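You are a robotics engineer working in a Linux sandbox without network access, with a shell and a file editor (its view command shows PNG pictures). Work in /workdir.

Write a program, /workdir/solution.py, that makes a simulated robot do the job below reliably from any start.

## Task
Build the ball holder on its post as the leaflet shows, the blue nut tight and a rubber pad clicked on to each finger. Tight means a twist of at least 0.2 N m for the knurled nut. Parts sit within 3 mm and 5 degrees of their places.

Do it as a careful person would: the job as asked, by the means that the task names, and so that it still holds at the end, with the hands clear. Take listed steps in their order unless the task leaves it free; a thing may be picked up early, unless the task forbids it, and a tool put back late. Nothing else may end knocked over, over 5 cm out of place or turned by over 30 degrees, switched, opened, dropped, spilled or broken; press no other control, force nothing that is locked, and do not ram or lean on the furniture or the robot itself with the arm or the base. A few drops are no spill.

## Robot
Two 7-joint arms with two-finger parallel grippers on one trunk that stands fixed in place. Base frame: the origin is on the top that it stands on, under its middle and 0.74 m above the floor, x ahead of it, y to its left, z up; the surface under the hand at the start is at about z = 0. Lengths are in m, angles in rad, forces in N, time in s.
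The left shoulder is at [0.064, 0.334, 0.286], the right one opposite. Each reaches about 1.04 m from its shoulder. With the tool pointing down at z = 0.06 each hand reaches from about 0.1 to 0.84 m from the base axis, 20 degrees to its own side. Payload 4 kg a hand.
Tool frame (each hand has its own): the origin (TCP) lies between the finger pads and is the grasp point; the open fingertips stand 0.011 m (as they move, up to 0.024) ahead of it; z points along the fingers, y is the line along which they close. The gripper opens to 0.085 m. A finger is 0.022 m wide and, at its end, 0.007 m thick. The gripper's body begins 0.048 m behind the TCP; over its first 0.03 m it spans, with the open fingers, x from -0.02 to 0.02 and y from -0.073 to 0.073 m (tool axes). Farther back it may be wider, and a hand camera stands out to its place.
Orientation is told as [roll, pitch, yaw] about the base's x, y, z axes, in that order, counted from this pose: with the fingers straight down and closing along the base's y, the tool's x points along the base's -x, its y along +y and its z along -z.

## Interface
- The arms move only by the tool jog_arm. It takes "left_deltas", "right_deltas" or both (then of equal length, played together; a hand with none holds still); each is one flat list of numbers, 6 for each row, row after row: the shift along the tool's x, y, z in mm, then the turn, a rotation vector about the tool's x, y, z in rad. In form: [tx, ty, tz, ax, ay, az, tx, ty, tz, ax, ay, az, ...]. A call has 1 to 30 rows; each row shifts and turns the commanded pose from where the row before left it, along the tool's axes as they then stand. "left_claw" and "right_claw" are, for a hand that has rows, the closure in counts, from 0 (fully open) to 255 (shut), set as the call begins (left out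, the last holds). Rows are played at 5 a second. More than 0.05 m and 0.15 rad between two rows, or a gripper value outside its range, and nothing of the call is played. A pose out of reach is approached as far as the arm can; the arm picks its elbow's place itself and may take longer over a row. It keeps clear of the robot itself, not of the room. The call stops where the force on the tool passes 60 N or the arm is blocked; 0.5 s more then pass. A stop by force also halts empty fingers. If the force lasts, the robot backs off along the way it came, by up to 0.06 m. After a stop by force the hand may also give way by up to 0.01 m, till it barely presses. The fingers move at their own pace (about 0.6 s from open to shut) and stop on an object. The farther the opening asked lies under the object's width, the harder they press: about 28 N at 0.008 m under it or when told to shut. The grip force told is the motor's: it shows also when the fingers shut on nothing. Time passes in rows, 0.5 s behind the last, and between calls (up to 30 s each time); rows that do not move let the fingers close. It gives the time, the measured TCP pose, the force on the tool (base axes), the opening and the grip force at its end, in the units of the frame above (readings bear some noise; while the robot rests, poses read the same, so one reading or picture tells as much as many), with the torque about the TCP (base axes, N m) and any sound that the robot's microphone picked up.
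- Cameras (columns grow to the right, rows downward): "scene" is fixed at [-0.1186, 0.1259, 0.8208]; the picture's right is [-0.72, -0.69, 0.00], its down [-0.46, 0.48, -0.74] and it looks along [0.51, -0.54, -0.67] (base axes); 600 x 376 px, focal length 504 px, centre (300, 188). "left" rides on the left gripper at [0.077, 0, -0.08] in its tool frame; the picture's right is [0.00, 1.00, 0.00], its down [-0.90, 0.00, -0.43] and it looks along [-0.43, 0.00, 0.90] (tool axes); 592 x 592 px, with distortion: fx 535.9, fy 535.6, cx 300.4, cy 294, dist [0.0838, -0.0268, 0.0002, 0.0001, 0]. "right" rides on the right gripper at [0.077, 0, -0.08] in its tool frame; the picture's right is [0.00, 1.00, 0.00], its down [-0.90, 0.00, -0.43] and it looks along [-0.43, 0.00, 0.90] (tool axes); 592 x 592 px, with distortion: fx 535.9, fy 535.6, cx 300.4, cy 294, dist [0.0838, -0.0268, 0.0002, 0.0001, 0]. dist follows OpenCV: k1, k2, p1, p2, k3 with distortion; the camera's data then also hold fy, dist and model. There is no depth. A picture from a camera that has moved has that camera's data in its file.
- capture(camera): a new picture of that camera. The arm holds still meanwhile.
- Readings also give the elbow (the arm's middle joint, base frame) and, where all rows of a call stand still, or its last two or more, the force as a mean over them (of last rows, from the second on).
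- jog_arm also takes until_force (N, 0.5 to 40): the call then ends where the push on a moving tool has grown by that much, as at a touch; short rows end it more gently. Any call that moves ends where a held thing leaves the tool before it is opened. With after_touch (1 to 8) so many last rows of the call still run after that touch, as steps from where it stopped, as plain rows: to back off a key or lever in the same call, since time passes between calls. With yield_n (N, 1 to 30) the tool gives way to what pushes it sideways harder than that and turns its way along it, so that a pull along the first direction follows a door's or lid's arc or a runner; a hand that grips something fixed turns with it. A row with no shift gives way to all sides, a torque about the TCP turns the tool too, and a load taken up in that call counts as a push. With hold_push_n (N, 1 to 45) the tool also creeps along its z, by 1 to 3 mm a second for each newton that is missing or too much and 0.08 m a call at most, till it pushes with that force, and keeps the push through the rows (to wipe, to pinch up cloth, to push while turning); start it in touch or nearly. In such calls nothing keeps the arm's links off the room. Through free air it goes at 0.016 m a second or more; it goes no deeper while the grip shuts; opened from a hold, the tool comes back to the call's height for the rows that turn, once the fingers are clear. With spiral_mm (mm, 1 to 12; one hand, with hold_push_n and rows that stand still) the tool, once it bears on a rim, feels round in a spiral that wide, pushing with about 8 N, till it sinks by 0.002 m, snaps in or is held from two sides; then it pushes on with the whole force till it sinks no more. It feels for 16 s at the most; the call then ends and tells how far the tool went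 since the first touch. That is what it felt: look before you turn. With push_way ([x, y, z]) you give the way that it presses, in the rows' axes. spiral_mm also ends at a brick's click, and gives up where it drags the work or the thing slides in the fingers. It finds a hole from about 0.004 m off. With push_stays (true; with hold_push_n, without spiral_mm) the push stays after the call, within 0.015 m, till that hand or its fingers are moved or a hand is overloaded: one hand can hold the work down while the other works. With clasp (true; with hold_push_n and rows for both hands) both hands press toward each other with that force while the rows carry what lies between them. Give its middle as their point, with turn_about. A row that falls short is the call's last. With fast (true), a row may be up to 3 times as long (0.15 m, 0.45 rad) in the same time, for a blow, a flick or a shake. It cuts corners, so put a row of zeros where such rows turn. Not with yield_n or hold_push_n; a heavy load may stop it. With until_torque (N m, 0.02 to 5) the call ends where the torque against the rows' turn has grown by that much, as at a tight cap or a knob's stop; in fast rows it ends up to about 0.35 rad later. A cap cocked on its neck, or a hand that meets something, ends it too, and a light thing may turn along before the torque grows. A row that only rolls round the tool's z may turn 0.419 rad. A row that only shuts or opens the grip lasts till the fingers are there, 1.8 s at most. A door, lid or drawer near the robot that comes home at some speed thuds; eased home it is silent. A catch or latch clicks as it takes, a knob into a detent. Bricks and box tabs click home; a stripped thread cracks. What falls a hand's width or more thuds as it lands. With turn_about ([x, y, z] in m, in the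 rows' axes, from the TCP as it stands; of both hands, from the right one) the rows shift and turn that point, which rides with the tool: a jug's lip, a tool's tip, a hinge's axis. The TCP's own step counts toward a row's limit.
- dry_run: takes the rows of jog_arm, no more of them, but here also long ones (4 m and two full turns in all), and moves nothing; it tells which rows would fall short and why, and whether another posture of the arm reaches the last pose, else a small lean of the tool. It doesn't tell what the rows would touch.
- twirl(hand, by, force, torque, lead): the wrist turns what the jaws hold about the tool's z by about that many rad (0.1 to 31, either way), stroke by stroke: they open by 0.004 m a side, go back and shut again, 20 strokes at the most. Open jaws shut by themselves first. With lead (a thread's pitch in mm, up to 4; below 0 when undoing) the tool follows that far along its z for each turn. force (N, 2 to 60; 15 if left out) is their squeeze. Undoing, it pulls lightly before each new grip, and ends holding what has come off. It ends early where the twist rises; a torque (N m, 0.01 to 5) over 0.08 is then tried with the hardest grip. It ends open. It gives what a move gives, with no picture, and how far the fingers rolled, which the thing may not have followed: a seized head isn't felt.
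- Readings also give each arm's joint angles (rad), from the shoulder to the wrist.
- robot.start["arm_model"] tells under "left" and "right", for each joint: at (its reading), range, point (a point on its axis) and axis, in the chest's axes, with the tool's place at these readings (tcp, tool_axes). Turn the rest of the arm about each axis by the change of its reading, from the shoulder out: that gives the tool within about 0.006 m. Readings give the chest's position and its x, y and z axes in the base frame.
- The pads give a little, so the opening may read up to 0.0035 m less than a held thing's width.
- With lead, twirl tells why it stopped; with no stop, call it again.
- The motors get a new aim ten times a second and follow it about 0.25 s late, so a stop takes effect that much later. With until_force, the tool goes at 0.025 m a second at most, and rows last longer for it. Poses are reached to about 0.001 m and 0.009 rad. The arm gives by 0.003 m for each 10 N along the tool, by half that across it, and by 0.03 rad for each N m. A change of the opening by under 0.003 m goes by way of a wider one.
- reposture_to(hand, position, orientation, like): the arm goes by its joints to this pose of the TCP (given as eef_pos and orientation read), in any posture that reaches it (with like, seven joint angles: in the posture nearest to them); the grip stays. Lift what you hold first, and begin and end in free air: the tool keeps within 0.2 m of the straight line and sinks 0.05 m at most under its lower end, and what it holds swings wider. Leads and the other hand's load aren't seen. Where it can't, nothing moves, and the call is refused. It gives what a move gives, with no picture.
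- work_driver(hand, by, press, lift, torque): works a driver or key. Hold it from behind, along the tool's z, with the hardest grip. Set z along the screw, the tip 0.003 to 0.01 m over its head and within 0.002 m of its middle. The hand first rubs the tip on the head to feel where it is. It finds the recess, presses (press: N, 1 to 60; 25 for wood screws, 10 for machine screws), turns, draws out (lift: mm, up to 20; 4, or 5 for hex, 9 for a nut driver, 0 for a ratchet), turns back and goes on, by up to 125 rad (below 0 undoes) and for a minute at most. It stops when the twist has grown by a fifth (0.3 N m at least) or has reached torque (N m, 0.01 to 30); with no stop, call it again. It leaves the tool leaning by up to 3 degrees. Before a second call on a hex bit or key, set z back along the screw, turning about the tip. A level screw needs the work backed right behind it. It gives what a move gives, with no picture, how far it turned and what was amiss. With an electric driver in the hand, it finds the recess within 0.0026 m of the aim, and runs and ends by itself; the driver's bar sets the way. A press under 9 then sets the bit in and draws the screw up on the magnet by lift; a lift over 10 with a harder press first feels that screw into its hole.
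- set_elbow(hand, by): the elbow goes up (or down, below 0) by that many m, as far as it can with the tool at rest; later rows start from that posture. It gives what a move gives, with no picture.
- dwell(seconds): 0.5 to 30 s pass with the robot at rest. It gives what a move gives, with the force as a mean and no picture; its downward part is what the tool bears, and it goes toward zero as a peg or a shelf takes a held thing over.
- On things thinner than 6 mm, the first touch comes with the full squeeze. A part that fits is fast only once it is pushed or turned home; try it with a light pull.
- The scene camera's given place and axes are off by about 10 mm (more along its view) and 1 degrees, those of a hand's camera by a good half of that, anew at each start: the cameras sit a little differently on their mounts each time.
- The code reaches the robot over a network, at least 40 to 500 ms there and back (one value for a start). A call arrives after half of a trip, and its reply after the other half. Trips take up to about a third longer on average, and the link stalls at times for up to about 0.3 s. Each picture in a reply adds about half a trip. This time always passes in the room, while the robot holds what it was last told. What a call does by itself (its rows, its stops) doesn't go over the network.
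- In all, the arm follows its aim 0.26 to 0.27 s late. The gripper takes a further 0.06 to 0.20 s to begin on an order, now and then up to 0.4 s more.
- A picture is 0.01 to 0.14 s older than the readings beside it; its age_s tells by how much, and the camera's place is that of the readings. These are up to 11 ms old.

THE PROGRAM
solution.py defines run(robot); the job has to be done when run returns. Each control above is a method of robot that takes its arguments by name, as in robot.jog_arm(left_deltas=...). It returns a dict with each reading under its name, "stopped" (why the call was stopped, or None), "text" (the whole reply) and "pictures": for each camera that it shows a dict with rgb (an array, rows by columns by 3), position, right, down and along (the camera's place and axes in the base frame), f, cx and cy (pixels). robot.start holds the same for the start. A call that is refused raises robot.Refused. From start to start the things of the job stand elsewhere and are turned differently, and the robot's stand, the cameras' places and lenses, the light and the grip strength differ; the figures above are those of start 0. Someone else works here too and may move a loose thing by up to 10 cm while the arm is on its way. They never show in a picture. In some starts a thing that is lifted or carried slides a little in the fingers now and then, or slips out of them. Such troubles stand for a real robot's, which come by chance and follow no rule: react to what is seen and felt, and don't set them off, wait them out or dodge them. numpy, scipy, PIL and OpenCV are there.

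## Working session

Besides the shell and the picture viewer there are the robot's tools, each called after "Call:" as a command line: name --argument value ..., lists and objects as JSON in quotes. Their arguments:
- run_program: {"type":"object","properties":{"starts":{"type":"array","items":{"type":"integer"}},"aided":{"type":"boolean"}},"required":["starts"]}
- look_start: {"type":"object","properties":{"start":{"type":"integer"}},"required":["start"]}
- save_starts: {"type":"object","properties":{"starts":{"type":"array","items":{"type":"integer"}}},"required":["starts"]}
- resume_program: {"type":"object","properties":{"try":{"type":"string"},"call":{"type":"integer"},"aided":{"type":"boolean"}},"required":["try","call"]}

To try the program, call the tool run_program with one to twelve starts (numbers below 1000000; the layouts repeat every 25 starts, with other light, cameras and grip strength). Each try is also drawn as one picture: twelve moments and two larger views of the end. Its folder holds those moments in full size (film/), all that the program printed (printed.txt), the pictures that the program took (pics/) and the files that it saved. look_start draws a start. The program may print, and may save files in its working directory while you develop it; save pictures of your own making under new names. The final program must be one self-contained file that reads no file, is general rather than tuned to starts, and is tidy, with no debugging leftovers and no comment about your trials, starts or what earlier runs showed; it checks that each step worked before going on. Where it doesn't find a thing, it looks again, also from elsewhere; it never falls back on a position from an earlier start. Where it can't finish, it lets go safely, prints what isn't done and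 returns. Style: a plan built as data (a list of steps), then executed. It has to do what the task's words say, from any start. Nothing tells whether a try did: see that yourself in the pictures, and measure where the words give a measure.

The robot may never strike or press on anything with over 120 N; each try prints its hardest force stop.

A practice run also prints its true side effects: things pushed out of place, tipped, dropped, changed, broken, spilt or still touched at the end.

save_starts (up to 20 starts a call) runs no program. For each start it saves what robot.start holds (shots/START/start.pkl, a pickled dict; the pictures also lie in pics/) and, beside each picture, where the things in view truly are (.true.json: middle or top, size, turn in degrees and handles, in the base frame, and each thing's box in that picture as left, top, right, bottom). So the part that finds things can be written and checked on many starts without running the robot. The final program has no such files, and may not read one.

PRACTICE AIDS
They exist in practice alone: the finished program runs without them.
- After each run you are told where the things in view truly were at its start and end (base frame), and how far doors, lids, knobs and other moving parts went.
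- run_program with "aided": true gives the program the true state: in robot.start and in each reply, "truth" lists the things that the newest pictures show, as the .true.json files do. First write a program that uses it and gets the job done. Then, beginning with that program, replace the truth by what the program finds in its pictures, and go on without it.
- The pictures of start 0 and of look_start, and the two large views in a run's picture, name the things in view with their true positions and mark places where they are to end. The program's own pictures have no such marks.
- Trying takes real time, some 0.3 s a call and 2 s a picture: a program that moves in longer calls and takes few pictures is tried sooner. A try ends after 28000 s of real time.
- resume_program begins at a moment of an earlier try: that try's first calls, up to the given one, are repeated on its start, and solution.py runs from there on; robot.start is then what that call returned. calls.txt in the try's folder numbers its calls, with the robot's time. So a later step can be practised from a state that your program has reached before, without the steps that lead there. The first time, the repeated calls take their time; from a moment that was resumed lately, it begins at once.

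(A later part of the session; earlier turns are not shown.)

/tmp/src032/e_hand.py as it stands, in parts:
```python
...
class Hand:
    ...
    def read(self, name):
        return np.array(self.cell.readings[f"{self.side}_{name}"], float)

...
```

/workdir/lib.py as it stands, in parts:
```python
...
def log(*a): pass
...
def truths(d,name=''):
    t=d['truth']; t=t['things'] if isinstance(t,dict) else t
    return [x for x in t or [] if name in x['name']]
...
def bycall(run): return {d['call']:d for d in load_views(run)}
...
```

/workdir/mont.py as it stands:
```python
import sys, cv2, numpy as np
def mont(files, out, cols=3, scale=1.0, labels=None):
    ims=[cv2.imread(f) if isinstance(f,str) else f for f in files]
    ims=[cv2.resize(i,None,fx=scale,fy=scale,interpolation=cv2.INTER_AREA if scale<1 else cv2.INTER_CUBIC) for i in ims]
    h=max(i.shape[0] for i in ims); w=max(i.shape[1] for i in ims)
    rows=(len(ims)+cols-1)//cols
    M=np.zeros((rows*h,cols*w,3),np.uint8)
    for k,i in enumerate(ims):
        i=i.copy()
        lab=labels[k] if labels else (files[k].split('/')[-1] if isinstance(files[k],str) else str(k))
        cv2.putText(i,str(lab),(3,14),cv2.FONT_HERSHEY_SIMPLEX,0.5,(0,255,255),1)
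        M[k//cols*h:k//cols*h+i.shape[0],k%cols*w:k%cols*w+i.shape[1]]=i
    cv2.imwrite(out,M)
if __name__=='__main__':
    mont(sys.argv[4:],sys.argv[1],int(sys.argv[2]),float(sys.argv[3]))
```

Call:
run_program --starts '[100,101,102,103,104,105,109,110,115,121]' --aided true

```text
start 100: the program ran to its end; ended at 1286 s after 614 calls; force stops 0; side effects: none; picture: runs/032_start100/film.png
truly, at the start (base frame, m): holder hub middle [0.174, -0.354, 0.013], turned 81.0 degrees; holder finger middle [0.511, -0.324, 0.01], turned 99.0 degrees; holder finger middle [0.356, -0.177, 0.03], turned 29.0 degrees; holder finger middle [0.491, -0.493, 0.01], turned -99.0 degrees; holder finger middle [0.061, -0.636, 0.009], turned 33.0 degrees; holder finger middle [0.259, -0.62, 0.009], turned 75.0 degrees; holder finger middle [0.556, -0.764, 0.009], turned 156.0 degrees; clamp disc middle [0.124, -0.787, 0.004], turned 130.0 degrees; knurled nut middle [0.282, -0.821, 0.008], turned 20.0 degrees; rubber pad middle [0.248, -0.228, 0.009], turned 142.0 degrees; rubber pad middle [0.374, -0.553, 0.009], turned -4.0 degrees; rubber pad middle [0.19, -0.521, 0.009], turned 69.0 degrees; rubber pad middle [0.163, -0.689, 0.009], turned 16.0 degrees; rubber pad middle [0.5, -0.666, 0.009], turned -157.0 degrees; rubber pad middle [0.352, -0.834, 0.009], turned 12.0 degrees; parts bin middle [0.642, 0.015, 0.063], turned -92.0 degrees
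truly, at the end (base frame, m): holder hub middle [0.315, -0.48, 0.047], turned -32.0 degrees; holder finger middle [0.313, -0.532, 0.078], turned -92.0 degrees; holder finger middle [0.359, -0.508, 0.078], turned -33.0 degrees; holder finger middle [0.317, -0.428, 0.078], turned 87.0 degrees; holder finger middle [0.269, -0.504, 0.079], turned -152.0 degrees; holder finger middle [0.361, -0.456, 0.078], turned 27.0 degrees; holder finger middle [0.27, -0.453, 0.078], turned 149.0 degrees; clamp disc middle [0.315, -0.48, 0.072], turned -179.0 degrees; knurled nut middle [0.315, -0.48, 0.083], turned -21.0 degrees; rubber pad middle [0.246, -0.438, 0.114], turned 56.0 degrees; rubber pad middle [0.382, -0.523, 0.115], turned 29.0 degrees; rubber pad middle [0.244, -0.517, 0.115], turned 95.0 degrees; rubber pad middle [0.312, -0.56, 0.114], turned 79.0 degrees; rubber pad middle [0.386, -0.443, 0.114], turned -124.0 degrees; rubber pad middle [0.319, -0.4, 0.114], turned 42.0 degrees; leaflet middle [0.649, 0.34, 0.133], turned -90.0 degrees
The ball holder is built.
t 1286.0 cpu 117 calls 614

start 101: the program ran to its end; ended at 1422 s after 638 calls; force stops 0; side effects: none; picture: runs/032_start101/film.png
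truly, at the start (base frame, m): holder hub middle [0.288, 0.136, 0.013], turned -113.0 degrees; holder finger middle [0.106, 0.115, 0.009], turned 87.0 degrees; holder finger middle [0.349, 0.38, 0.01], turned 129.0 degrees; holder finger middle [0.131, -0.011, 0.01], turned -128.0 degrees; holder finger middle [0.488, 0.079, 0.009], turned -147.0 degrees; holder finger middle [0.236, 0.026, 0.011], turned 171.0 degrees; holder finger middle [0.489, -0.198, 0.009], turned -85.0 degrees; clamp disc middle [0.164, -0.194, 0.004], turned -160.0 degrees; knurled nut middle [0.254, -0.117, 0.008], turned -87.0 degrees; rubber pad middle [0.113, 0.268, 0.009], turned -131.0 degrees; rubber pad middle [0.218, 0.198, 0.009], turned 87.0 degrees; rubber pad middle [0.261, 0.22, 0.009], turned 64.0 degrees; rubber pad middle [0.31, -0.284, 0.009], turned -10.0 degrees; rubber pad middle [0.364, -0.314, 0.009], turned -170.0 degrees; rubber pad middle [0.444, -0.03, 0.009], turned 128.0 degrees; finger stand middle [0.39, 0.235, 0.011], turned -90.0 degrees
truly, at the end (base frame, m): holder hub middle [0.315, 0.02, 0.047], turned -149.0 degrees; holder finger middle [0.271, -0.007, 0.079], turned -149.0 degrees; holder finger middle [0.269, 0.045, 0.078], turned 151.0 degrees; holder finger middle [0.314, 0.072, 0.078], turned 91.0 degrees; holder finger middle [0.359, 0.047, 0.078], turned 32.0 degrees; holder finger middle [0.361, -0.005, 0.078], turned -29.0 degrees; holder finger middle [0.316, -0.032, 0.078], turned -88.0 degrees; clamp disc middle [0.315, 0.02, 0.072], turned -134.0 degrees; knurled nut middle [0.315, 0.02, 0.083], turned -158.0 degrees; rubber pad middle [0.245, 0.059, 0.114], turned -129.0 degrees; rubber pad middle [0.313, 0.1, 0.114], turned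 64.0 degrees; rubber pad middle [0.383, 0.062, 0.114], turned 54.0 degrees; rubber pad middle [0.317, -0.06, 0.114], turned 11.0 degrees; rubber pad middle [0.247, -0.021, 0.115], turned -93.0 degrees; rubber pad middle [0.385, -0.019, 0.114], turned 126.0 degrees; air coupling middle [0.37, 0.52, 0.024], turned -90.0 degrees
The ball holder is built.
t 1421.8 cpu 169 calls 637

start 102: the program ran to its end; ended at 1506 s after 618 calls; force stops 0; side effects: none; picture: runs/032_start102/film.png
truly, at the start (base frame, m): holder hub middle [0.482, 0.132, 0.013], turned -76.0 degrees; holder finger middle [0.35, 0.282, 0.03], turned -23.0 degrees; holder finger middle [0.463, -0.003, 0.009], turned 168.0 degrees; holder finger middle [0.192, -0.093, 0.01], turned 38.0 degrees; holder finger middle [0.469, -0.1, 0.01], turned 31.0 degrees; holder finger middle [0.381, -0.401, 0.009], turned 152.0 degrees; holder finger middle [0.282, -0.204, 0.009], turned 164.0 degrees; clamp disc middle [0.193, 0.002, 0.004], turned -22.0 degrees; knurled nut middle [0.295, -0.063, 0.008], turned 29.0 degrees; rubber pad middle [0.34, 0.113, 0.009], turned 46.0 degrees; rubber pad middle [0.12, 0.078, 0.009], turned 178.0 degrees; rubber pad middle [0.137, 0.184, 0.009], turned -52.0 degrees; rubber pad middle [0.287, 0.119, 0.009], turned 124.0 degrees; rubber pad middle [0.461, -0.217, 0.009], turned 160.0 degrees; rubber pad middle [0.22, -0.306, 0.009], turned -163.0 degrees; finger stand middle [0.367, 0.231, 0.011], turned -103.0 degrees
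truly, at the end (base frame, m): holder hub middle [0.315, 0.02, 0.047], turned -89.0 degrees; holder finger middle [0.36, -0.006, 0.079], turned -29.0 degrees; holder finger middle [0.359, 0.047, 0.078], turned 31.0 degrees; holder finger middle [0.27, 0.046, 0.078], turned 151.0 degrees; holder finger middle [0.27, -0.008, 0.078], turned -148.0 degrees; holder finger middle [0.314, 0.072, 0.078], turned 90.0 degrees; holder finger middle [0.316, -0.032, 0.078], turned -89.0 degrees; clamp disc middle [0.315, 0.02, 0.072], turned -56.0 degrees; knurled nut middle [0.315, 0.02, 0.083], turned 95.0 degrees; rubber pad middle [0.383, 0.061, 0.114], turned 52.0 degrees; rubber pad middle [0.245, 0.059, 0.114], turned 144.0 degrees; rubber pad middle [0.384, -0.019, 0.115], turned -90.0 degrees; rubber pad middle [0.314, 0.1, 0.114], turned 119.0 degrees; rubber pad middle [0.316, -0.06, 0.114], turned -173.0 degrees; rubber pad middle [0.247, -0.023, 0.114], turned -144.0 degrees; air coupling middle [0.37, 0.52, 0.024], turned -90.0 degrees
The ball holder is built.
t 1505.8 cpu 105 calls 616

start 103: the program ran to its end; ended at 1489 s after 696 calls; force stops 0; side effects: none; picture: runs/032_start103/film.png
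truly, at the start (base frame, m): holder hub middle [0.123, -0.054, 0.013], turned 10.0 degrees; holder finger middle [0.297, 0.382, 0.009], turned -106.0 degrees; holder finger middle [0.384, 0.019, 0.011], turned -11.0 degrees; holder finger middle [0.478, 0.017, 0.01], turned 163.0 degrees; holder finger middle [0.174, -0.194, 0.01], turned 2.0 degrees; holder finger middle [0.229, 0.043, 0.009], turned -59.0 degrees; holder finger middle [0.331, -0.225, 0.01], turned 155.0 degrees; clamp disc middle [0.152, -0.341, 0.004], turned -44.0 degrees; knurled nut middle [0.182, 0.145, 0.008], turned 119.0 degrees; rubber pad middle [0.323, 0.13, 0.009], turned -88.0 degrees; rubber pad middle [0.232, 0.221, 0.009], turned 88.0 degrees; rubber pad middle [0.573, 0.219, 0.009], turned 10.0 degrees; rubber pad middle [0.222, -0.364, 0.009], turned -147.0 degrees; rubber pad middle [0.256, -0.076, 0.009], turned -150.0 degrees; rubber pad middle [0.516, -0.247, 0.009], turned 147.0 degrees; leaflet middle [0.654, -0.05, 0.133], turned -92.0 degrees
truly, at the end (base frame, m): holder hub middle [0.315, 0.02, 0.047], turned 28.0 degrees; holder finger middle [0.317, 0.072, 0.078], turned 88.0 degrees; holder finger middle [0.27, -0.006, 0.078], turned -150.0 degrees; holder finger middle [0.36, -0.007, 0.078], turned -30.0 degrees; holder finger middle [0.313, -0.032, 0.078], turned -92.0 degrees; holder finger middle [0.361, 0.044, 0.079], turned 28.0 degrees; holder finger middle [0.27, 0.047, 0.078], turned 149.0 degrees; clamp disc middle [0.315, 0.02, 0.072], turned 28.0 degrees; knurled nut middle [0.315, 0.02, 0.083], turned 72.0 degrees; rubber pad middle [0.385, 0.057, 0.115], turned -132.0 degrees; rubber pad middle [0.318, 0.1, 0.114], turned 85.0 degrees; rubber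 pad middle [0.246, 0.062, 0.114], turned 5.0 degrees; rubber pad middle [0.245, -0.02, 0.114], turned -116.0 degrees; rubber pad middle [0.312, -0.06, 0.114], turned -169.0 degrees; rubber pad middle [0.384, -0.021, 0.115], turned -158.0 degrees; air coupling middle [0.37, 0.52, 0.024], turned -90.0 degrees
The ball holder is built.
t 1488.8 cpu 246 calls 696

start 104: the program ran to its end; ended at 1536 s after 622 calls; force stops 0; side effects: none; picture: runs/032_start104/film.png
truly, at the start (base frame, m): holder hub middle [0.108, 0.046, 0.013], turned 39.0 degrees; holder finger middle [0.46, 0.067, 0.009], turned -122.0 degrees; holder finger middle [0.26, 0.094, 0.011], turned 117.0 degrees; holder finger middle [0.177, -0.301, 0.01], turned 89.0 degrees; holder finger middle [0.518, -0.287, 0.009], turned -99.0 degrees; holder finger middle [0.5, -0.156, 0.009], turned 98.0 degrees; clamp disc middle [0.402, -0.064, 0.004], turned -149.0 degrees; knurled nut middle [0.312, -0.269, 0.008], turned -145.0 degrees; rubber pad middle [0.182, 0.083, 0.009], turned 74.0 degrees; rubber pad middle [0.185, 0.337, 0.009], turned 52.0 degrees; rubber pad middle [0.26, -0.299, 0.009], turned -40.0 degrees; rubber pad middle [0.323, -0.062, 0.009], turned 154.0 degrees; rubber pad middle [0.129, -0.176, 0.009], turned 67.0 degrees; leaflet middle [0.662, 0.032, 0.133], turned -90.0 degrees; finger stand middle [0.39, 0.235, 0.011], turned -90.0 degrees; finger stand middle [0.39, -0.195, 0.011], turned -90.0 degrees
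truly, at the end (base frame, m): holder finger middle [0.269, -0.006, 0.079], turned -151.0 degrees; holder finger middle [0.315, -0.032, 0.078], turned -90.0 degrees; rubber pad middle [0.316, 0.1, 0.114], turned -40.0 degrees; rubber pad middle [0.245, -0.019, 0.115], turned 56.0 degrees; rubber pad middle [0.315, -0.06, 0.114], turned 137.0 degrees; air coupling middle [0.37, 0.52, 0.024], turned -90.0 degrees; sight tube middle [0.288, 0.529, 0.038], turned 180.0 degrees; test gauge middle [0.37, 0.57, 0.026], turned -90.0 degrees; sight tube middle [0.242, 0.529, 0.038], turned 180.0 degrees; sight tube middle [0.288, 0.575, 0.038], turned 180.0 degrees; sight tube middle [0.242, 0.575, 0.038], turned 180.0 degrees; relief valve middle [0.37, 0.62, 0.027], turned -90.0 degrees; fitting stand middle [0.37, 0.57, 0.008], turned -90.0 degrees; sight tube middle [0.288, 0.621, 0.038], turned 180.0 degrees; tube stand middle [0.265, 0.575, 0.008], turned -90.0 degrees; finger stand middle [0.39, 0.235, 0.011], turned -90.0 degrees
The ball holder is built.
t 1536.2 cpu 205 calls 622

start 105: the program ran to its end; ended at 1901 s after 686 calls; force stops 0; side effects: none; picture: runs/032_start105/film.png
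truly, at the start (base frame, m): holder hub middle [0.083, 0.098, 0.013], turned -97.0 degrees; holder finger middle [0.451, 0.044, 0.009], turned 64.0 degrees; holder finger middle [0.254, 0.041, 0.012], turned 168.0 degrees; holder finger middle [0.185, 0.133, 0.01], turned 113.0 degrees; holder finger middle [0.341, -0.345, 0.009], turned 139.0 degrees; holder finger middle [0.22, -0.031, 0.009], turned 165.0 degrees; holder finger middle [0.516, -0.337, 0.009], turned -157.0 degrees; clamp disc middle [0.113, -0.032, 0.004], turned -64.0 degrees; knurled nut middle [0.421, 0.073, 0.008], turned 73.0 degrees; rubber pad middle [0.252, 0.226, 0.009], turned 23.0 degrees; rubber pad middle [0.277, 0.13, 0.009], turned -156.0 degrees; rubber pad middle [0.466, -0.082, 0.009], turned 68.0 degrees; rubber pad middle [0.379, -0.076, 0.009], turned -78.0 degrees; rubber pad middle [0.212, -0.111, 0.009], turned 29.0 degrees; finger stand middle [0.39, 0.235, 0.011], turned -90.0 degrees; finger stand middle [0.39, -0.195, 0.011], turned -90.0 degrees
truly, at the end (base frame, m): holder hub middle [0.315, 0.02, 0.047], turned -153.0 degrees; holder finger middle [0.268, -0.003, 0.079], turned -154.0 degrees; holder finger middle [0.272, 0.049, 0.078], turned 145.0 degrees; holder finger middle [0.359, -0.009, 0.078], turned -33.0 degrees; holder finger middle [0.361, 0.044, 0.078], turned 28.0 degrees; holder finger middle [0.319, 0.072, 0.078], turned 85.0 degrees; holder finger middle [0.313, -0.032, 0.078], turned -92.0 degrees; clamp disc middle [0.315, 0.02, 0.072], turned -149.0 degrees; knurled nut middle [0.315, 0.02, 0.083], turned 4.0 degrees; rubber pad middle [0.249, 0.065, 0.114], turned 8.0 degrees; rubber pad middle [0.244, -0.016, 0.115], turned -94.0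 degrees; rubber pad middle [0.321, 0.1, 0.114], turned -154.0 degrees; rubber pad middle [0.382, -0.024, 0.114], turned 96.0 degrees; rubber pad middle [0.386, 0.057, 0.114], turned -59.0 degrees; rubber pad middle [0.312, -0.06, 0.114], turned -7.0 degrees; air coupling middle [0.37, 0.52, 0.024], turned -90.0 degrees
The ball holder is built.
t 1901.0 cpu 187 calls 686

start 109: the program ran to its end; ended at 1347 s after 615 calls; force stops 0; side effects: none; picture: runs/032_start109/film.png
truly, at the start (base frame, m): holder hub middle [0.13, -0.218, 0.013], turned -72.0 degrees; holder finger middle [0.279, -0.279, 0.01], turned 2.0 degrees; holder finger middle [0.415, -0.485, 0.01], turned 39.0 degrees; holder finger middle [0.241, -0.384, 0.009], turned -74.0 degrees; holder finger middle [0.229, -0.539, 0.009], turned 171.0 degrees; holder finger middle [0.202, -0.688, 0.009], turned -73.0 degrees; clamp disc middle [0.141, -0.439, 0.004], turned -22.0 degrees; knurled nut middle [0.271, -0.831, 0.008], turned 127.0 degrees; rubber pad middle [0.347, -0.386, 0.009], turned 175.0 degrees; rubber pad middle [0.474, -0.398, 0.009], turned 101.0 degrees; rubber pad middle [0.282, -0.202, 0.009], turned 137.0 degrees; rubber pad middle [0.3, -0.714, 0.009], turned 34.0 degrees; rubber pad middle [0.436, -0.793, 0.009], turned -42.0 degrees; rubber pad middle [0.214, -0.765, 0.009], turned -91.0 degrees; air coupling middle [0.37, 0.02, 0.024], turned -90.0 degrees; test gauge middle [0.37, 0.07, 0.026], turned -90.0 degrees
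truly, at the end (base frame, m): holder hub middle [0.315, -0.48, 0.047], turned 149.0 degrees; holder finger middle [0.27, -0.506, 0.078], turned -150.0 degrees; holder finger middle [0.314, -0.533, 0.078], turned -90.0 degrees; holder finger middle [0.27, -0.453, 0.078], turned 149.0 degrees; holder finger middle [0.359, -0.507, 0.079], turned -31.0 degrees; holder finger middle [0.316, -0.428, 0.078], turned 89.0 degrees; holder finger middle [0.36, -0.455, 0.078], turned 29.0 degrees; clamp disc middle [0.314, -0.481, 0.072], turned -42.0 degrees; knurled nut middle [0.315, -0.48, 0.083], turned 59.0 degrees; rubber pad middle [0.383, -0.522, 0.115], turned 136.0 degrees; rubber pad middle [0.385, -0.441, 0.114], turned 86.0 degrees; rubber pad middle [0.316, -0.4, 0.114], turned 44.0 degrees; rubber pad middle [0.314, -0.561, 0.114], turned 78.0 degrees; rubber pad middle [0.246, -0.439, 0.114], turned -17.0 degrees; rubber pad middle [0.246, -0.52, 0.114], turned -60.0 degrees; relief valve middle [0.37, 0.12, 0.027], turned -90.0 degrees
The ball holder is built.
t 1346.8 cpu 118 calls 615

start 110: the program ran to its end; ended at 1531 s after 663 calls; force stops 0; side effects: none; picture: runs/032_start110/film.png
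truly, at the start (base frame, m): holder hub middle [0.431, -0.524, 0.013], turned 173.0 degrees; holder finger middle [0.408, -0.397, 0.009], turned -42.0 degrees; holder finger middle [0.415, -0.099, 0.01], turned -67.0 degrees; holder finger middle [0.319, -0.395, 0.01], turned -145.0 degrees; holder finger middle [0.17, -0.552, 0.009], turned -39.0 degrees; holder finger middle [0.302, -0.692, 0.009], turned -60.0 degrees; clamp disc middle [0.216, -0.407, 0.004], turned -71.0 degrees; knurled nut middle [0.505, -0.539, 0.008], turned 13.0 degrees; rubber pad middle [0.529, -0.324, 0.009], turned -1.0 degrees; rubber pad middle [0.468, -0.186, 0.009], turned -99.0 degrees; rubber pad middle [0.176, -0.291, 0.009], turned -35.0 degrees; rubber pad middle [0.264, -0.608, 0.009], turned 53.0 degrees; rubber pad middle [0.497, -0.584, 0.009], turned 72.0 degrees; rubber pad middle [0.393, -0.59, 0.009], turned -125.0 degrees; leaflet middle [0.655, -0.468, 0.133], turned -91.0 degrees; finger stand middle [0.39, -0.265, 0.011], turned -90.0 degrees
truly, at the end (base frame, m): holder hub middle [0.315, -0.48, 0.047], turned 150.0 degrees; holder finger middle [0.315, -0.532, 0.078], turned -89.0 degrees; holder finger middle [0.36, -0.506, 0.078], turned -30.0 degrees; holder finger middle [0.27, -0.453, 0.078], turned 149.0 degrees; holder finger middle [0.314, -0.428, 0.078], turned 90.0 degrees; holder finger middle [0.27, -0.506, 0.079], turned -150.0 degrees; holder finger middle [0.36, -0.454, 0.078], turned 29.0 degrees; clamp disc middle [0.315, -0.48, 0.072], turned -161.0 degrees; knurled nut middle [0.315, -0.48, 0.083], turned -83.0 degrees; rubber pad middle [0.314, -0.4, 0.114], turned -3.0 degrees; rubber pad middle [0.246, -0.52, 0.115], turned -155.0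 degrees; rubber pad middle [0.245, -0.439, 0.114], turned -17.0 degrees; rubber pad middle [0.316, -0.56, 0.114], turned 104.0 degrees; rubber pad middle [0.384, -0.52, 0.114], turned 65.0 degrees; rubber pad middle [0.384, -0.441, 0.114], turned -87.0 degrees; relief valve middle [0.37, 0.12, 0.027], turned -90.0 degrees
The ball holder is built.
t 1530.5 cpu 133 calls 662

start 115: the program ran to its end; ended at 1523 s after 695 calls; force stops 0; side effects: none; picture: runs/032_start115/film.png
truly, at the start (base frame, m): holder hub middle [0.35, 0.12, 0.013], turned 178.0 degrees; holder finger middle [0.16, 0.205, 0.01], turned 147.0 degrees; holder finger middle [0.511, 0.103, 0.01], turned -15.0 degrees; holder finger middle [0.141, 0.087, 0.01], turned -94.0 degrees; holder finger middle [0.199, -0.129, 0.009], turned -24.0 degrees; holder finger middle [0.4, 0.036, 0.009], turned -20.0 degrees; clamp disc middle [0.483, -0.07, 0.004], turned -115.0 degrees; knurled nut middle [0.352, -0.081, 0.008], turned -104.0 degrees; rubber pad middle [0.336, 0.406, 0.009], turned -11.0 degrees; rubber pad middle [0.39, 0.361, 0.009], turned 137.0 degrees; rubber pad middle [0.301, 0.361, 0.009], turned 155.0 degrees; rubber pad middle [0.505, -0.232, 0.009], turned 167.0 degrees; rubber pad middle [0.28, -0.155, 0.009], turned -53.0 degrees; rubber pad middle [0.21, 0.014, 0.009], turned -138.0 degrees; finger stand middle [0.39, -0.195, 0.011], turned -90.0 degrees; finger stand middle [0.39, 0.235, 0.011], turned -90.0 degrees
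truly, at the end (base frame, m): holder hub middle [0.315, 0.02, 0.047], turned 149.0 degrees; holder finger middle [0.315, 0.072, 0.078], turned 89.0 degrees; holder finger middle [0.269, -0.005, 0.078], turned -151.0 degrees; holder finger middle [0.36, -0.006, 0.078], turned -30.0 degrees; holder finger middle [0.36, 0.046, 0.078], turned 29.0 degrees; holder finger middle [0.314, -0.032, 0.079], turned -90.0 degrees; holder finger middle [0.27, 0.047, 0.078], turned 149.0 degrees; clamp disc middle [0.315, 0.02, 0.072], turned -88.0 degrees; knurled nut middle [0.315, 0.02, 0.083], turned -147.0 degrees; rubber pad middle [0.384, 0.059, 0.114], turned -73.0 degrees; rubber pad middle [0.316, 0.1, 0.114], turned 76.0 degrees; rubber pad middle [0.246, 0.061, 0.114], turned 113.0 degrees; rubber pad middle [0.384, -0.02, 0.114], turned -134.0 degrees; rubber pad middle [0.314, -0.06, 0.115], turned -46.0 degrees; rubber pad middle [0.245, -0.019, 0.114], turned -135.0 degrees; sight tube middle [0.288, 0.529, 0.038], turned -180.0 degrees
The ball holder is built.
t 1522.9 cpu 296 calls 694

start 121: the program ran to its end; ended at 1850 s after 706 calls; force stops 0; side effects: none; picture: runs/032_start121/film.png
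truly, at the start (base frame, m): holder hub middle [0.397, 0.194, 0.013], turned -146.0 degrees; holder finger middle [0.412, 0.102, 0.009], turned 175.0 degrees; holder finger middle [0.149, 0.142, 0.01], turned 163.0 degrees; holder finger middle [0.3, 0.063, 0.01], turned -79.0 degrees; holder finger middle [0.114, -0.076, 0.009], turned -111.0 degrees; holder finger middle [0.373, -0.193, 0.01], turned 109.0 degrees; holder finger middle [0.206, -0.107, 0.009], turned 51.0 degrees; clamp disc middle [0.023, 0.145, 0.004], turned 111.0 degrees; knurled nut middle [0.214, -0.291, 0.008], turned -100.0 degrees; rubber pad middle [0.091, 0.011, 0.009], turned -156.0 degrees; rubber pad middle [0.148, 0.225, 0.009], turned -138.0 degrees; rubber pad middle [0.372, 0.006, 0.009], turned 35.0 degrees; rubber pad middle [0.14, -0.23, 0.009], turned -61.0 degrees; rubber pad middle [0.385, -0.238, 0.009], turned -43.0 degrees; rubber pad middle [0.375, -0.057, 0.009], turned 166.0 degrees; leaflet middle [0.554, -0.007, 0.133], turned -91.0 degrees
truly, at the end (base frame, m): holder hub middle [0.215, 0.02, 0.047], turned 148.0 degrees; holder finger middle [0.217, 0.072, 0.078], turned 88.0 degrees; holder finger middle [0.261, 0.044, 0.079], turned 27.0 degrees; holder finger middle [0.213, -0.032, 0.078], turned -93.0 degrees; holder finger middle [0.171, 0.048, 0.078], turned 148.0 degrees; holder finger middle [0.169, -0.004, 0.078], turned -153.0 degrees; holder finger middle [0.259, -0.009, 0.078], turned -34.0 degrees; clamp disc middle [0.215, 0.019, 0.072], turned 43.0 degrees; knurled nut middle [0.215, 0.02, 0.083], turned -81.0 degrees; rubber pad middle [0.211, -0.06, 0.114], turned -126.0 degrees; rubber pad middle [0.218, 0.1, 0.114], turned -173.0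 degrees; rubber pad middle [0.282, -0.024, 0.114], turned 35.0 degrees; rubber pad middle [0.147, 0.062, 0.114], turned -32.0 degrees; rubber pad middle [0.144, -0.017, 0.114], turned 49.0 degrees; rubber pad middle [0.286, 0.056, 0.115], turned 155.0 degrees; air coupling middle [0.27, 0.52, 0.024], turned -90.0 degrees
The ball holder is built.
t 1849.5 cpu 145 calls 705
```

```bash
cd /workdir; cat > t56.py <<'E'
from lib import *
import re
for run in sys.argv[1:]:
    D=bycall(run); L=open(f'/workdir/runs/{run}/log.txt').read()
    marks=[(int(m[1]),m[2]) for m in re.finditer(r'\[(\d+) \d+\] (== snapshot put the hub|== snapshot put the six|== snapshot put the disc|turned|twirl|== snapshot click)',L)]
    out=[]
    for c,n in marks:
        ks=[k for k in sorted(D) if k>=c and truths(D[k],'hub')] if n in('twirl',) else [k for k in sorted(D,reverse=True) if k<=c and truths(D[k],'hub')]
        if n=='turned' or not ks: continue
        d=D[ks[0]]; off=lambda t:int((t['yaw'])%60-30)
        out.append('%s %d%s'%(n.split()[-1][:5],off(truths(d,'hub')[0]),str([off(t) for t in truths(d,'holder finger') if t['centre'][2]>0.07]).replace(' ','') if 'hub' not in n else ''))
    print(run[4:],' | '.join(out))
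E
python t56.py $(ls runs | grep ^032) 030_start39 030_start41 030_start42
```

```text
start100 hub 0 | six -1[-1,-1,-1,-1,-1,-1] | disc -2[-2,-2,-2,-2,-2,-2] | twirl -2[-2,-2,-2,-2,-2,-2] | twirl -2[-2,-2,-2,-2,-2,-2] | twirl -2[-2,-3,-2,-2,-3,-2] | click -2[-2,-3,-3,-2,-3,-1]
start101 hub 0 | six 2[2,2,2,2,2,2] | disc 2[2,2,2,2,2,2] | twirl 2[2,2,2,2,2,2] | twirl 2[2,2,2,2,2,2] | twirl 1[1,1,1,1,1,1] | click 1[1,1,1,2,1,2]
start102 hub 0 | six 1[1,1,1,1,1,1] | disc 1[1,1,1,1,1,1] | twirl 1[1,1,1,1,1,1] | twirl 1[1,1,1,1,1,1] | twirl 1[0,0,0,0,0,1] | click 1[1,1,1,2,0,1]
start103 hub -1 | six -2[-2,-2,-2,-2,-2,-2] | disc -2[-2,-2,-2,-2,-2,-2] | twirl -2[-2,-2,-2,-2,-2,-2] | twirl -2[-2,-2,-2,-2,-2,-2] | twirl -2[-2,-2,-2,-2,-2,-2] | click -2[-2,0,0,-2,-2,-1]
start104 hub 0 | six -1[-1,-1,-1,-1,-1,-1] | disc -1[-1,-1,-1,-1,-1,-1] | twirl -1[-1,-1,-1,-1,-1,-1] | twirl -1[-1,-1,-1,-1,-1,-1] | twirl -1[-1,-1,-1,-1,-1,-1] | click -1[-2,-1,-1,0,-1,-1]
start105 hub 0 | six -2[-2,-2,-2,-2,-2,-2] | disc -2[-2,-2,-2,-2,-2,-2] | twirl -2[-2,-2,-2,-2,-2,-2] | twirl -2[-2,-2,-2,-2,-2,-2] | twirl -2[-2,-2,-2,-2,-2,-2] | twirl -3[-3,-3,-3,-3,-3,-3] | twirl -3[-3,-3,-3,-3,-4,-3] | twirl -3[-4,-3,-3,-4,-4,-3] | twirl -4[-4,-4,-4,-4,-4,-4] | twirl -4[-4,-4,-4,-4,-4,-4] | twirl -4[-4,-4,-4,-4,-4,-4] | click -3[-4,-5,-3,-2,-5,-2]
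start109 hub 1 | six 0[0,0,0,0,0,0] | disc 0[0,0,0,0,0,0] | twirl 0[0,0,0,0,0,0] | twirl 0[0,0,0,0,0,0] | twirl -1[-1,-1,-1,-1,-1,-1] | twirl -1[-1,-1,-1,-1,-1,-1] | click -1[0,0,-1,-1,-1,-1]
start110 hub 0 | six 1[1,1,1,1,1,1] | disc 1[1,1,1,1,1,1] | twirl 1[1,1,1,1,1,1] | twirl 1[1,1,1,1,1,1] | twirl 0[0,0,0,0,0,0] | click 0[1,0,-1,0,0,-1]
start115 hub -1 | six 0[0,0,0,0,0,0] | disc 0[0,0,0,0,0,0] | twirl 0[0,0,0,0,0,0] | twirl 0[0,0,0,0,0,0] | twirl 0[-1,0,-1,-1,0,0] | click -1[-1,-1,0,-1,0,-1]
start121 hub 0 | six 1[1,1,1,1,1,1] | disc 1[1,1,1,1,1,1] | twirl 1[1,1,1,1,1,1] | twirl 1[1,1,1,1,1,1] | twirl 1[1,1,1,0,0,1] | twirl 0[0,0,-1,-1,-1,0] | twirl -1[-1,-1,-2,-1,-2,-1] | twirl -1[-2,-2,-3,-2,-2,-2] | twirl -2[-2,-2,-3,-2,-2,-2] | twirl -2[-2,-2,-3,-2,-2,-2] | twirl -2[-2,-2,-3,-2,-2,-2] | click -2[-2,-3,-3,-2,-3,-4]
start39 hub 0 | six -1[-1,-1,-1,-1,-1,-1] | disc -1[-1,-1,-1,-1,-1,-1] | twirl -1[-1,-1,-1,-1,-1,-1] | twirl -1[-1,-1,-1,-1,-1,-1] | twirl -2[-2,-2,-2,-2,-2,-2] | click -2[-2,-2,-2,-2,-1,-3]
start41 hub 0 | six 0[0,0,0,0,0,0] | disc 0[0,0,0,0,0,0] | twirl 0[0,0,0,0,0,0] | twirl 0[0,0,0,0,0,0] | twirl 0[0,0,-1,0,0,0] | click 0[-1,0,-2,0,1,1]
start42 hub 0 | six 0[0,0,0,0,0,0] | disc 0[0,0,0,0,0,0] | twirl 0[0,0,0,0,0,0] | twirl 0[0,0,0,0,0,0] | twirl 0[0,0,0,0,0,0] | click 0[0,0,0,0,0,0]
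```

```bash
cd /workdir && for s in 105 121 109; do echo == $s; awk '/snapshot put the disc/{p=1} /snapshot screw/{p=0} p' runs/032_start$s/log.txt | grep "twirl\|confirm\|SETB\|turned" | sed 's/knurled //; s/  */ /g; s/the twist at the wrist rose to the torque asked for/TORQUE/' | cut -c1-125; done; grep -c SETBACK runs/032*/log.txt | tr '\n' ' '
```

```text
== 105
[469 1021] turned -0.40 [ 1.24 0.56 0.44 1.85 -0.32 0.8 0.34] 32.00 None
[471 1087] twirl None [315. 19.8 108.5] [ 1.61 0.74 1.06 1.88 -0.79 0.99 -3.06] -18.56
[473 1090] confirm nut 0.93 1.00 [-0.26 0.41 -1.39 0. 0. 0. ] E[-0.4 -0.3 0.7 0. 0. ]
[479 1160] twirl None [315.6 19.9 104.9] [ 1.6 0.77 1.08 1.87 -0.81 1.03 -3.06] -20.51
[481 1163] confirm nut 0.93 1.00 [-0.04 0.56 0.58 0. 0. 0. ] E[-0.4 -0. 0.3 0. 0. ]
[488 1236] twirl None [315.5 18.9 102.5] [ 1.16 0.56 0.34 1.87 -0.28 0.76 -1.77] 32.00
[490 1239] confirm nut 0.82 1.00 [ 0.08 -0.11 0.6 0. 0. 0. ] E[ 0.3 -0.2 0.8 0. 0. ]
[494 1307] twirl None [315. 20. 105.4] [ 1.69 1.5 1.97 1.88 -1.37 1.93 -2.94] -58.07
[496 1310] confirm nut 0.95 1.00 [-0.03 0.59 0.37 0. 0. 0. ] E[-0.4 0. 0.6 0. 0. ]
[503 1384] twirl None [313.6 20.2 103.4] [ 1.72 1.38 1.83 1.88 -1.3 1.76 -3.06] -72.29
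[505 1387] confirm nut 0.94 1.00 [-0.05 0.39 0.71 0. 0. 0. ] E[-0.2 -0.1 0.9 0. 0. ]
[512 1470] twirl None [314.4 20.7 104.6] [ 1.21 0.56 0.37 1.85 -0.27 0.77 -1.58] 32.00
[514 1473] confirm nut 0.77 1.00 [0.1 0. 0.66 0. 0. 0. ] E[ 0.2 -0.2 0.9 0. 0. ]
[519 1543] twirl None [314.5 19.7 105.8] [ 1.62 0.78 1.09 1.87 -0.82 1.04 -3.05] -25.53
[521 1546] confirm nut 0.95 1.00 [-0.06 0.47 0.38 0. 0. 0. ] E[-0.3 -0.1 0.6 0. 0. ]
[528 1597] twirl TORQUE [314.8 20.1 103. ] [ 0.55 0.63 -0.58 1.83 0.46 0.81 0.74] 32.00
[529 1600] SETBACK screw the nut tight Setback('the nut does not come tight on the disc')
[532 1603] confirm nut 0.96 1.00 [0.27 0.25 0. 0. 0. 0. ] E[0. 0.1 0.2 0. 0. ]
[537 1642] twirl TORQUE [315.2 19.9 100.9] [ 1.03 0.55 0.12 1.86 -0.09 0.73 -0.85] 32.00
[539 1645] confirm nut 0.81 1.00 [ 0.14 -0.25 0.54 0. 0. 0. ] E[ 0.4 -0.3 0.7 0. 0. ]
== 121
[471 888] turned -0.20 [ 0.67 0.47 -0.58 2.1 0.41 0.68 2.08] 32.00 None
[473 950] twirl None [214.8 20.3 108.4] [ 0.3 0.82 -1.28 2.1 0.97 1.02 2.89] 32.00
[475 952] confirm nut 0.93 1.00 [ 0.1 -0.4 -0.79 0. 0. 0. ] E[0.3 0.1 0.3 0. 0. ]
[481 1033] twirl None [214.8 19.8 104. ] [ 0.29 0.85 -1.3 2.1 1. 1.04 2.89] 32.00
[483 1036] confirm nut 0.88 1.00 [ 0.14 -0.53 -0.38 0. 0. 0. ] E[ 0.3 0.3 -0.1 0. 0. ]
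[488 1084] twirl it turns too hard, or the strokes slip, at about 0.29 N m [215. 19.8 104. ] [ 0.33 0.76 -1.18 2.1 0.91 0.94 
[490 1086] confirm nut 0.87 1.00 [ 0.31 -0.37 0.36 0. 0. 0. ] E[0.1 0.2 0.6 0. 0. ]
[496 1166] twirl None [214.9 19.8 106.5] [ 0.28 0.84 -1.3 2.1 0.99 1.04 2.88] 32.00
[498 1168] confirm nut 0.90 1.00 [ 0.2 -0.33 0.66 0. 0. 0. ] E[0.2 0.2 0.9 0. 0. ]
[504 1248] twirl None [215.1 19.9 105.2] [ 0.46 0.58 -0.9 2.11 0.68 0.76 1.53] 32.00
[506 1250] confirm nut 0.85 1.00 [ 0.48 -0.09 0.36 0. 0. 0. ] E[-0.2 0.1 0.6 0. 0. ]
[511 1331] twirl None [215.3 19. 107.4] [ 0.28 0.85 -1.32 2.1 0.99 1.05 2.86] 32.00
[513 1334] confirm nut 0.91 1.00 [ 0.36 -0.32 0.33 0. 0. 0. ] E[0. 0.2 0.5 0. 0. ]
[519 1404] twirl None [215. 19.7 106.7] [ 0.27 0.85 -1.31 2.1 1. 1.03 2.88] 32.00
[521 1406] confirm nut 0.90 1.00 [ 0.27 -0.36 0.48 0. 0. 0. ] E[0.1 0.2 0.7 0. 0. ]
[527 1492] twirl None [215.7 20. 106.2] [ 0.51 0.56 -0.83 2.1 0.63 0.74 1.29] 32.00
[528 1494] SETBACK screw the nut tight Setback('the nut does not come tight on the disc')
[531 1497] confirm nut 0.84 1.00 [ 0.25 0.02 -0.64 0. 0. 0. ] E[-0.1 -0.1 -0.4 0. 0. ]
[536 1577] twirl TORQUE [215. 19.8 105.1] [ 0.56 0.54 -0.76 2.1 0.58 0.72 0.98] 32.00
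[538 1580] confirm nut 0.89 1.00 [0.42 0.07 0.35 0. 0. 0. ] E[-0.2 -0. 0.5 0. 0. ]
== 109
[441 836] turned -0.60 [-0.18 0.33 0.46 2.28 -0.28 0.59 0.52] 32.00 None
[443 902] twirl None [ 314.7 -480.1 107. ] [ 0.43 0.95 1.67 2.31 -1.04 1.24 -3.06] 32.00
[445 904] confirm nut 0.88 1.00 [-0.02 0.58 -1.51 0. 0. 0. ] E[-0.4 0.3 0.6 0. 0. ]
[451 975] twirl None [ 314.8 -480.1 104.3] [ 0.44 0.99 1.7 2.31 -1.05 1.28 -3.06] 32.00
[453 978] confirm nut 0.84 1.00 [0.1 0.52 0.44 0. 0. 0. ] E[-0.3 0.3 0. 0. 0. ]
[460 1067] twirl None [ 314.7 -480. 104.8] [ 0.45 0.82 1.55 2.31 -0.98 1.07 -2.95] 32.00
[462 1070] confirm nut 0.86 1.00 [0.05 0.56 0.24 0. 0. 0. ] E[-0.4 0.3 0.4 0. 0. ]
[468 1110] twirl TORQUE [ 314.7 -479.8 104. ] [-0.09 0.35 0.56 2.29 -0.35 0.57 -0.74] 32.00
[470 1112] confirm nut 0.81 1.00 [-0.28 -0.11 -0.09 0. 0. 0. ] E[-0.3 -0.4 0.1 0. 0. ]
runs/032_start100/log.txt:1 runs/032_start101/log.txt:2 runs/032_start102/log.txt:1 runs/032_start103/log.txt:2 runs/032_start104/log.txt:1 runs/032_start105/log.txt:1 runs/032_start109/log.txt:0 runs/032_start110/log.txt:1 runs/032_start115/log.txt:4 runs/032_start121/log.txt:1 
```

```bash
cd /workdir && for s in 105 121; do grep " twirl " runs/032_start$s/trace.txt | sed 's/{.*} -> //; s/[a-z]* joints allow[^|]*|//' | cut -c1-260; done; grep -h " twirl " runs/0[23]*/trace.txt | sed 's/.*joints allow[^|]*|//; s/[-0-9.]\+/N/g; s/left\|right/H/g' | sort | uniq -c
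```

```text
[471 1087.1] twirl [315.   19.8 108.5] w41.8 F[0.12, -0.08, 0.13] M[-0.01, 0.02, 0.0] fingers rolled: 16.406 | strokes: 6
[479 1160.4] twirl [315.6  19.9 104.9] w41.9 F[-0.18, 0.07, -0.02] M[-0.02, 0.02, -0.01] fingers rolled: 13.614 | strokes: 5
[488 1236.1] twirl [315.5  18.9 102.5] w41.6 F[-0.23, -0.1, -0.05] M[0.0, -0.01, 0.02] fingers rolled: 8.343 | strokes: 6
[494 1306.8] twirl [315.   20.  105.4] w41.7 F[-0.03, -0.25, 0.11] M[0.03, -0.03, -0.04] fingers rolled: 6.231 | strokes: 8
[503 1384.1] twirl [313.6  20.2 103.4] w42.0 F[-0.16, 0.1, 0.43] M[0.0, 0.02, 0.04] fingers rolled: 4.032 | strokes: 8
[512 1470.4] twirl [314.4  20.7 104.6] w41.7 F[-0.01, 0.16, -0.11] M[0.03, 0.0, 0.02] fingers rolled: 8.535 | strokes: 7
[519 1542.9] twirl [314.5  19.7 105.8] w42.0 F[-0.18, 0.09, 0.17] M[-0.01, -0.03, -0.02] fingers rolled: 8.395 | strokes: 7
[528 1597.1] twirl [314.8  20.1 103. ] w41.5 F[-0.09, 0.07, 0.2] M[-0.01, -0.02, 0.02] fingers rolled: 2.426 | strokes: 4 | stopped: the twist at the wrist rose to the torque asked for
[537 1642.1] twirl [315.2  19.9 100.9] w41.2 F[-0.49, 0.01, 0.11] M[-0.03, -0.02, -0.02] fingers rolled: 5.149 | strokes: 4 | stopped: the twist at the wrist rose to the torque asked for
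[473 949.5] twirl [214.8  20.3 108.4] w41.5 F[0.04, -0.07, 0.21] M[0.01, 0.01, 0.0] fingers rolled: 13.963 | strokes: 5
[481 1033.1] twirl [214.8  19.8 104. ] w41.5 F[0.02, 0.26, 0.1] M[0.01, 0.0, 0.0] fingers rolled: 16.406 | strokes: 6
[488 1083.9] twirl [215.   19.8 104. ] w41.7 F[-0.12, -0.06, 0.25] M[0.02, 0.01, -0.02] fingers rolled: 6.283 | strokes: 4 | stopped: it turns too hard, or the strokes slip, at about 0.29 N m
[496 1165.7] twirl [214.9  19.8 106.5] w42.0 F[0.0, -0.21, -0.07] M[0.0, 0.01, 0.03] fingers rolled: 13.265 | strokes: 5
[504 1247.8] twirl [215.1  19.9 105.2] w41.7 F[-0.14, -0.06, 0.12] M[0.01, -0.04, -0.01] fingers rolled: 8.465 | strokes: 6
[511 1331.1] twirl [215.3  19.  107.4] w41.6 F[-0.18, 0.28, -0.01] M[0.0, -0.01, 0.0] fingers rolled: 14.312 | strokes: 6
[519 1403.9] twirl [215.   19.7 106.7] w42.0 F[0.24, 0.07, 0.34] M[-0.05, 0.01, 0.0] fingers rolled: 10.14 | strokes: 5
[527 1491.6] twirl [215.7  20.  106.2] w42.8 F[0.09, 0.26, 0.25] M[0.02, -0.03, 0.0] fingers rolled: 11.292 | strokes: 6
[536 1577.4] twirl [215.   19.8 105.1] w42.0 F[-0.22, 0.04, 0.1] M[0.02, -0.04, -0.02] fingers rolled: 8.238 | strokes: 9 | stopped: the twist at the wrist rose to the torque asked for
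      2 [N N] twirl {'by': N, 'torque': N, 'lead': N} N> [ N  N   N] wN F[N, N, N] M[N, N, N] fingers rolled: N | strokes: N | stopped: the twist at the wrist rose to the torque asked for
      1 [N N] twirl {'by': N, 'torque': N, 'lead': N} N> [ N  N  N] wN F[N, N, N] M[N, N, N] fingers rolled: N | strokes: N
      3 [N N] twirl {'by': N, 'torque': N, 'lead': N} N> [ N  N  N] wN F[N, N, N] M[N, N, N] fingers rolled: N | strokes: N | stopped: the twist at the wrist rose to the torque asked for
      4 [N N] twirl {'by': N, 'torque': N, 'lead': N} N> [ N N   N] wN F[N, N, N] M[N, N, N] fingers rolled: N | strokes: N
      8 [N N] twirl {'by': N, 'torque': N, 'lead': N} N> [ N N  N ] wN F[N, N, N] M[N, N, N] fingers rolled: N | strokes: N
      1 [N N] twirl {'by': N, 'torque': N, 'lead': N} N> [ N N  N ] wN F[N, N, N] M[N, N, N] fingers rolled: N | strokes: N | stopped: the twist at the wrist rose to the torque asked for
     24 [N N] twirl {'by': N, 'torque': N, 'lead': N} N> [ N N  N] wN F[N, N, N] M[N, N, N] fingers rolled: N | strokes: N
      1 [N N] twirl {'by': N, 'torque': N, 'lead': N} N> [ N N  N] wN F[N, N, N] M[N, N, N] fingers rolled: N | strokes: N | stopped: the grip shut on nothing
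      8 [N N] twirl {'by': N, 'torque': N, 'lead': N} N> [ N N  N] wN F[N, N, N] M[N, N, N] fingers rolled: N | strokes: N | stopped: the twist at the wrist rose to the torque asked for
      1 [N N] twirl {'by': N, 'torque': N, 'lead': N} N> [N   N  N] wN F[N, N, N] M[N, N, N] fingers rolled: N | strokes: N
      1 [N N] twirl {'by': N, 'torque': N, 'lead': N} N> [N   N  N] wN F[N, N, N] M[N, N, N] fingers rolled: N | strokes: N | stopped: the twist at the wrist rose to the torque asked for
      1 [N N] twirl {'by': N, 'torque': N, 'lead': N} N> [N   N N ] wN F[N, N, N] M[N, N, N] fingers rolled: N | strokes: N
      1 [N N] twirl {'by': N, 'torque': N, 'lead': N} N> [N   N N ] wN F[N, N, N] M[N, N, N] fingers rolled: N | strokes: N | stopped: it turns too hard, or the strokes slip, at about N N m
      2 [N N] twirl {'by': N, 'torque': N, 'lead': N} N> [N   N N ] wN F[N, N, N] M[N, N, N] fingers rolled: N | strokes: N | stopped: the twist at the wrist rose to the torque asked for
      8 [N N] twirl {'by': N, 'torque': N, 'lead': N} N> [N   N N] wN F[N, N, N] M[N, N, N] fingers rolled: N | strokes: N
      7 [N N] twirl {'by': N, 'torque': N, 'lead': N} N> [N   N N] wN F[N, N, N] M[N, N, N] fingers rolled: N | strokes: N | stopped: the twist at the wrist rose to the torque asked for
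      1 [N N] twirl {'by': N, 'torque': N, 'lead': N} N> [N   N N] wN F[N, N, N] M[N, N, N] stops so far: N | fingers rolled: N | strokes: N | stopped: the twist at the wrist rose to the torque asked for
      8 [N N] twirl {'by': N, 'torque': N, 'lead': N} N> [N  N  N] wN F[N, N, N] M[N, N, N] fingers rolled: N | strokes: N
      1 [N N] twirl {'by': N, 'torque': N, 'lead': N} N> [N  N  N] wN F[N, N, N] M[N, N, N] fingers rolled: N | strokes: N | stopped: the twist at the wrist rose to the torque asked for
      1 [N N] twirl {'by': N, 'torque': N, 'lead': N} N> [N  N  N] wN F[N, N, N] M[N, N, N] stops so far: N | fingers rolled: N | strokes: N
      2 [N N] twirl {'by': N, 'torque': N, 'lead': N} N> [N  N N ] wN F[N, N, N] M[N, N, N] fingers rolled: N | strokes: N
      1 [N N] twirl {'by': N, 'torque': N, 'lead': N} N> [N  N N ] wN F[N, N, N] M[N, N, N] fingers rolled: N | strokes: N | stopped: the twist at the wrist rose to the torque asked for
     37 [N N] twirl {'by': N, 'torque': N, 'lead': N} N> [N  N N] wN F[N, N, N] M[N, N, N] fingers rolled: N | strokes: N
     10 [N N] twirl {'by': N, 'torque': N, 'lead': N} N> [N  N N] wN F[N, N, N] M[N, N, N] fingers rolled: N | strokes: N | stopped: the twist at the wrist rose to the torque asked for
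      1 [N N] twirl {'by': N, 'torque': N, 'lead': N} N> [N  N N] wN F[N, N, N] M[N, N, N] stops so far: N | fingers rolled: N | strokes: N
      2 [N N] twirl {'by': N, 'torque': N, 'lead': N} N> [N  N N] wN F[N, N, N] M[N, N, N] stops so far: N, the hardest at N N | fingers rolled: N | strokes: N
      1 [N N] twirl {'by': N, 'torque': N, 'lead': N} N> [N  N N] wN F[N, N, N] M[N, N, N] stops so far: N, the hardest at N N | fingers rolled: N | strokes: N | stopped: the twist at the wrist rose to the torque asked for
      2 [N N] twirl {'by': N, 'torque': N, 'lead': N} N> [N N  N] wN F[N, N, N] M[N, N, N] fingers rolled: N | strokes: N
      1 [N N] twirl {'by': N, 'torque': N, 'lead': N} N> [N N N] wN F[N, N, N] M[N, N, N] fingers rolled: N | strokes: N | stopped: the twist at the wrist rose to the torque asked for
```

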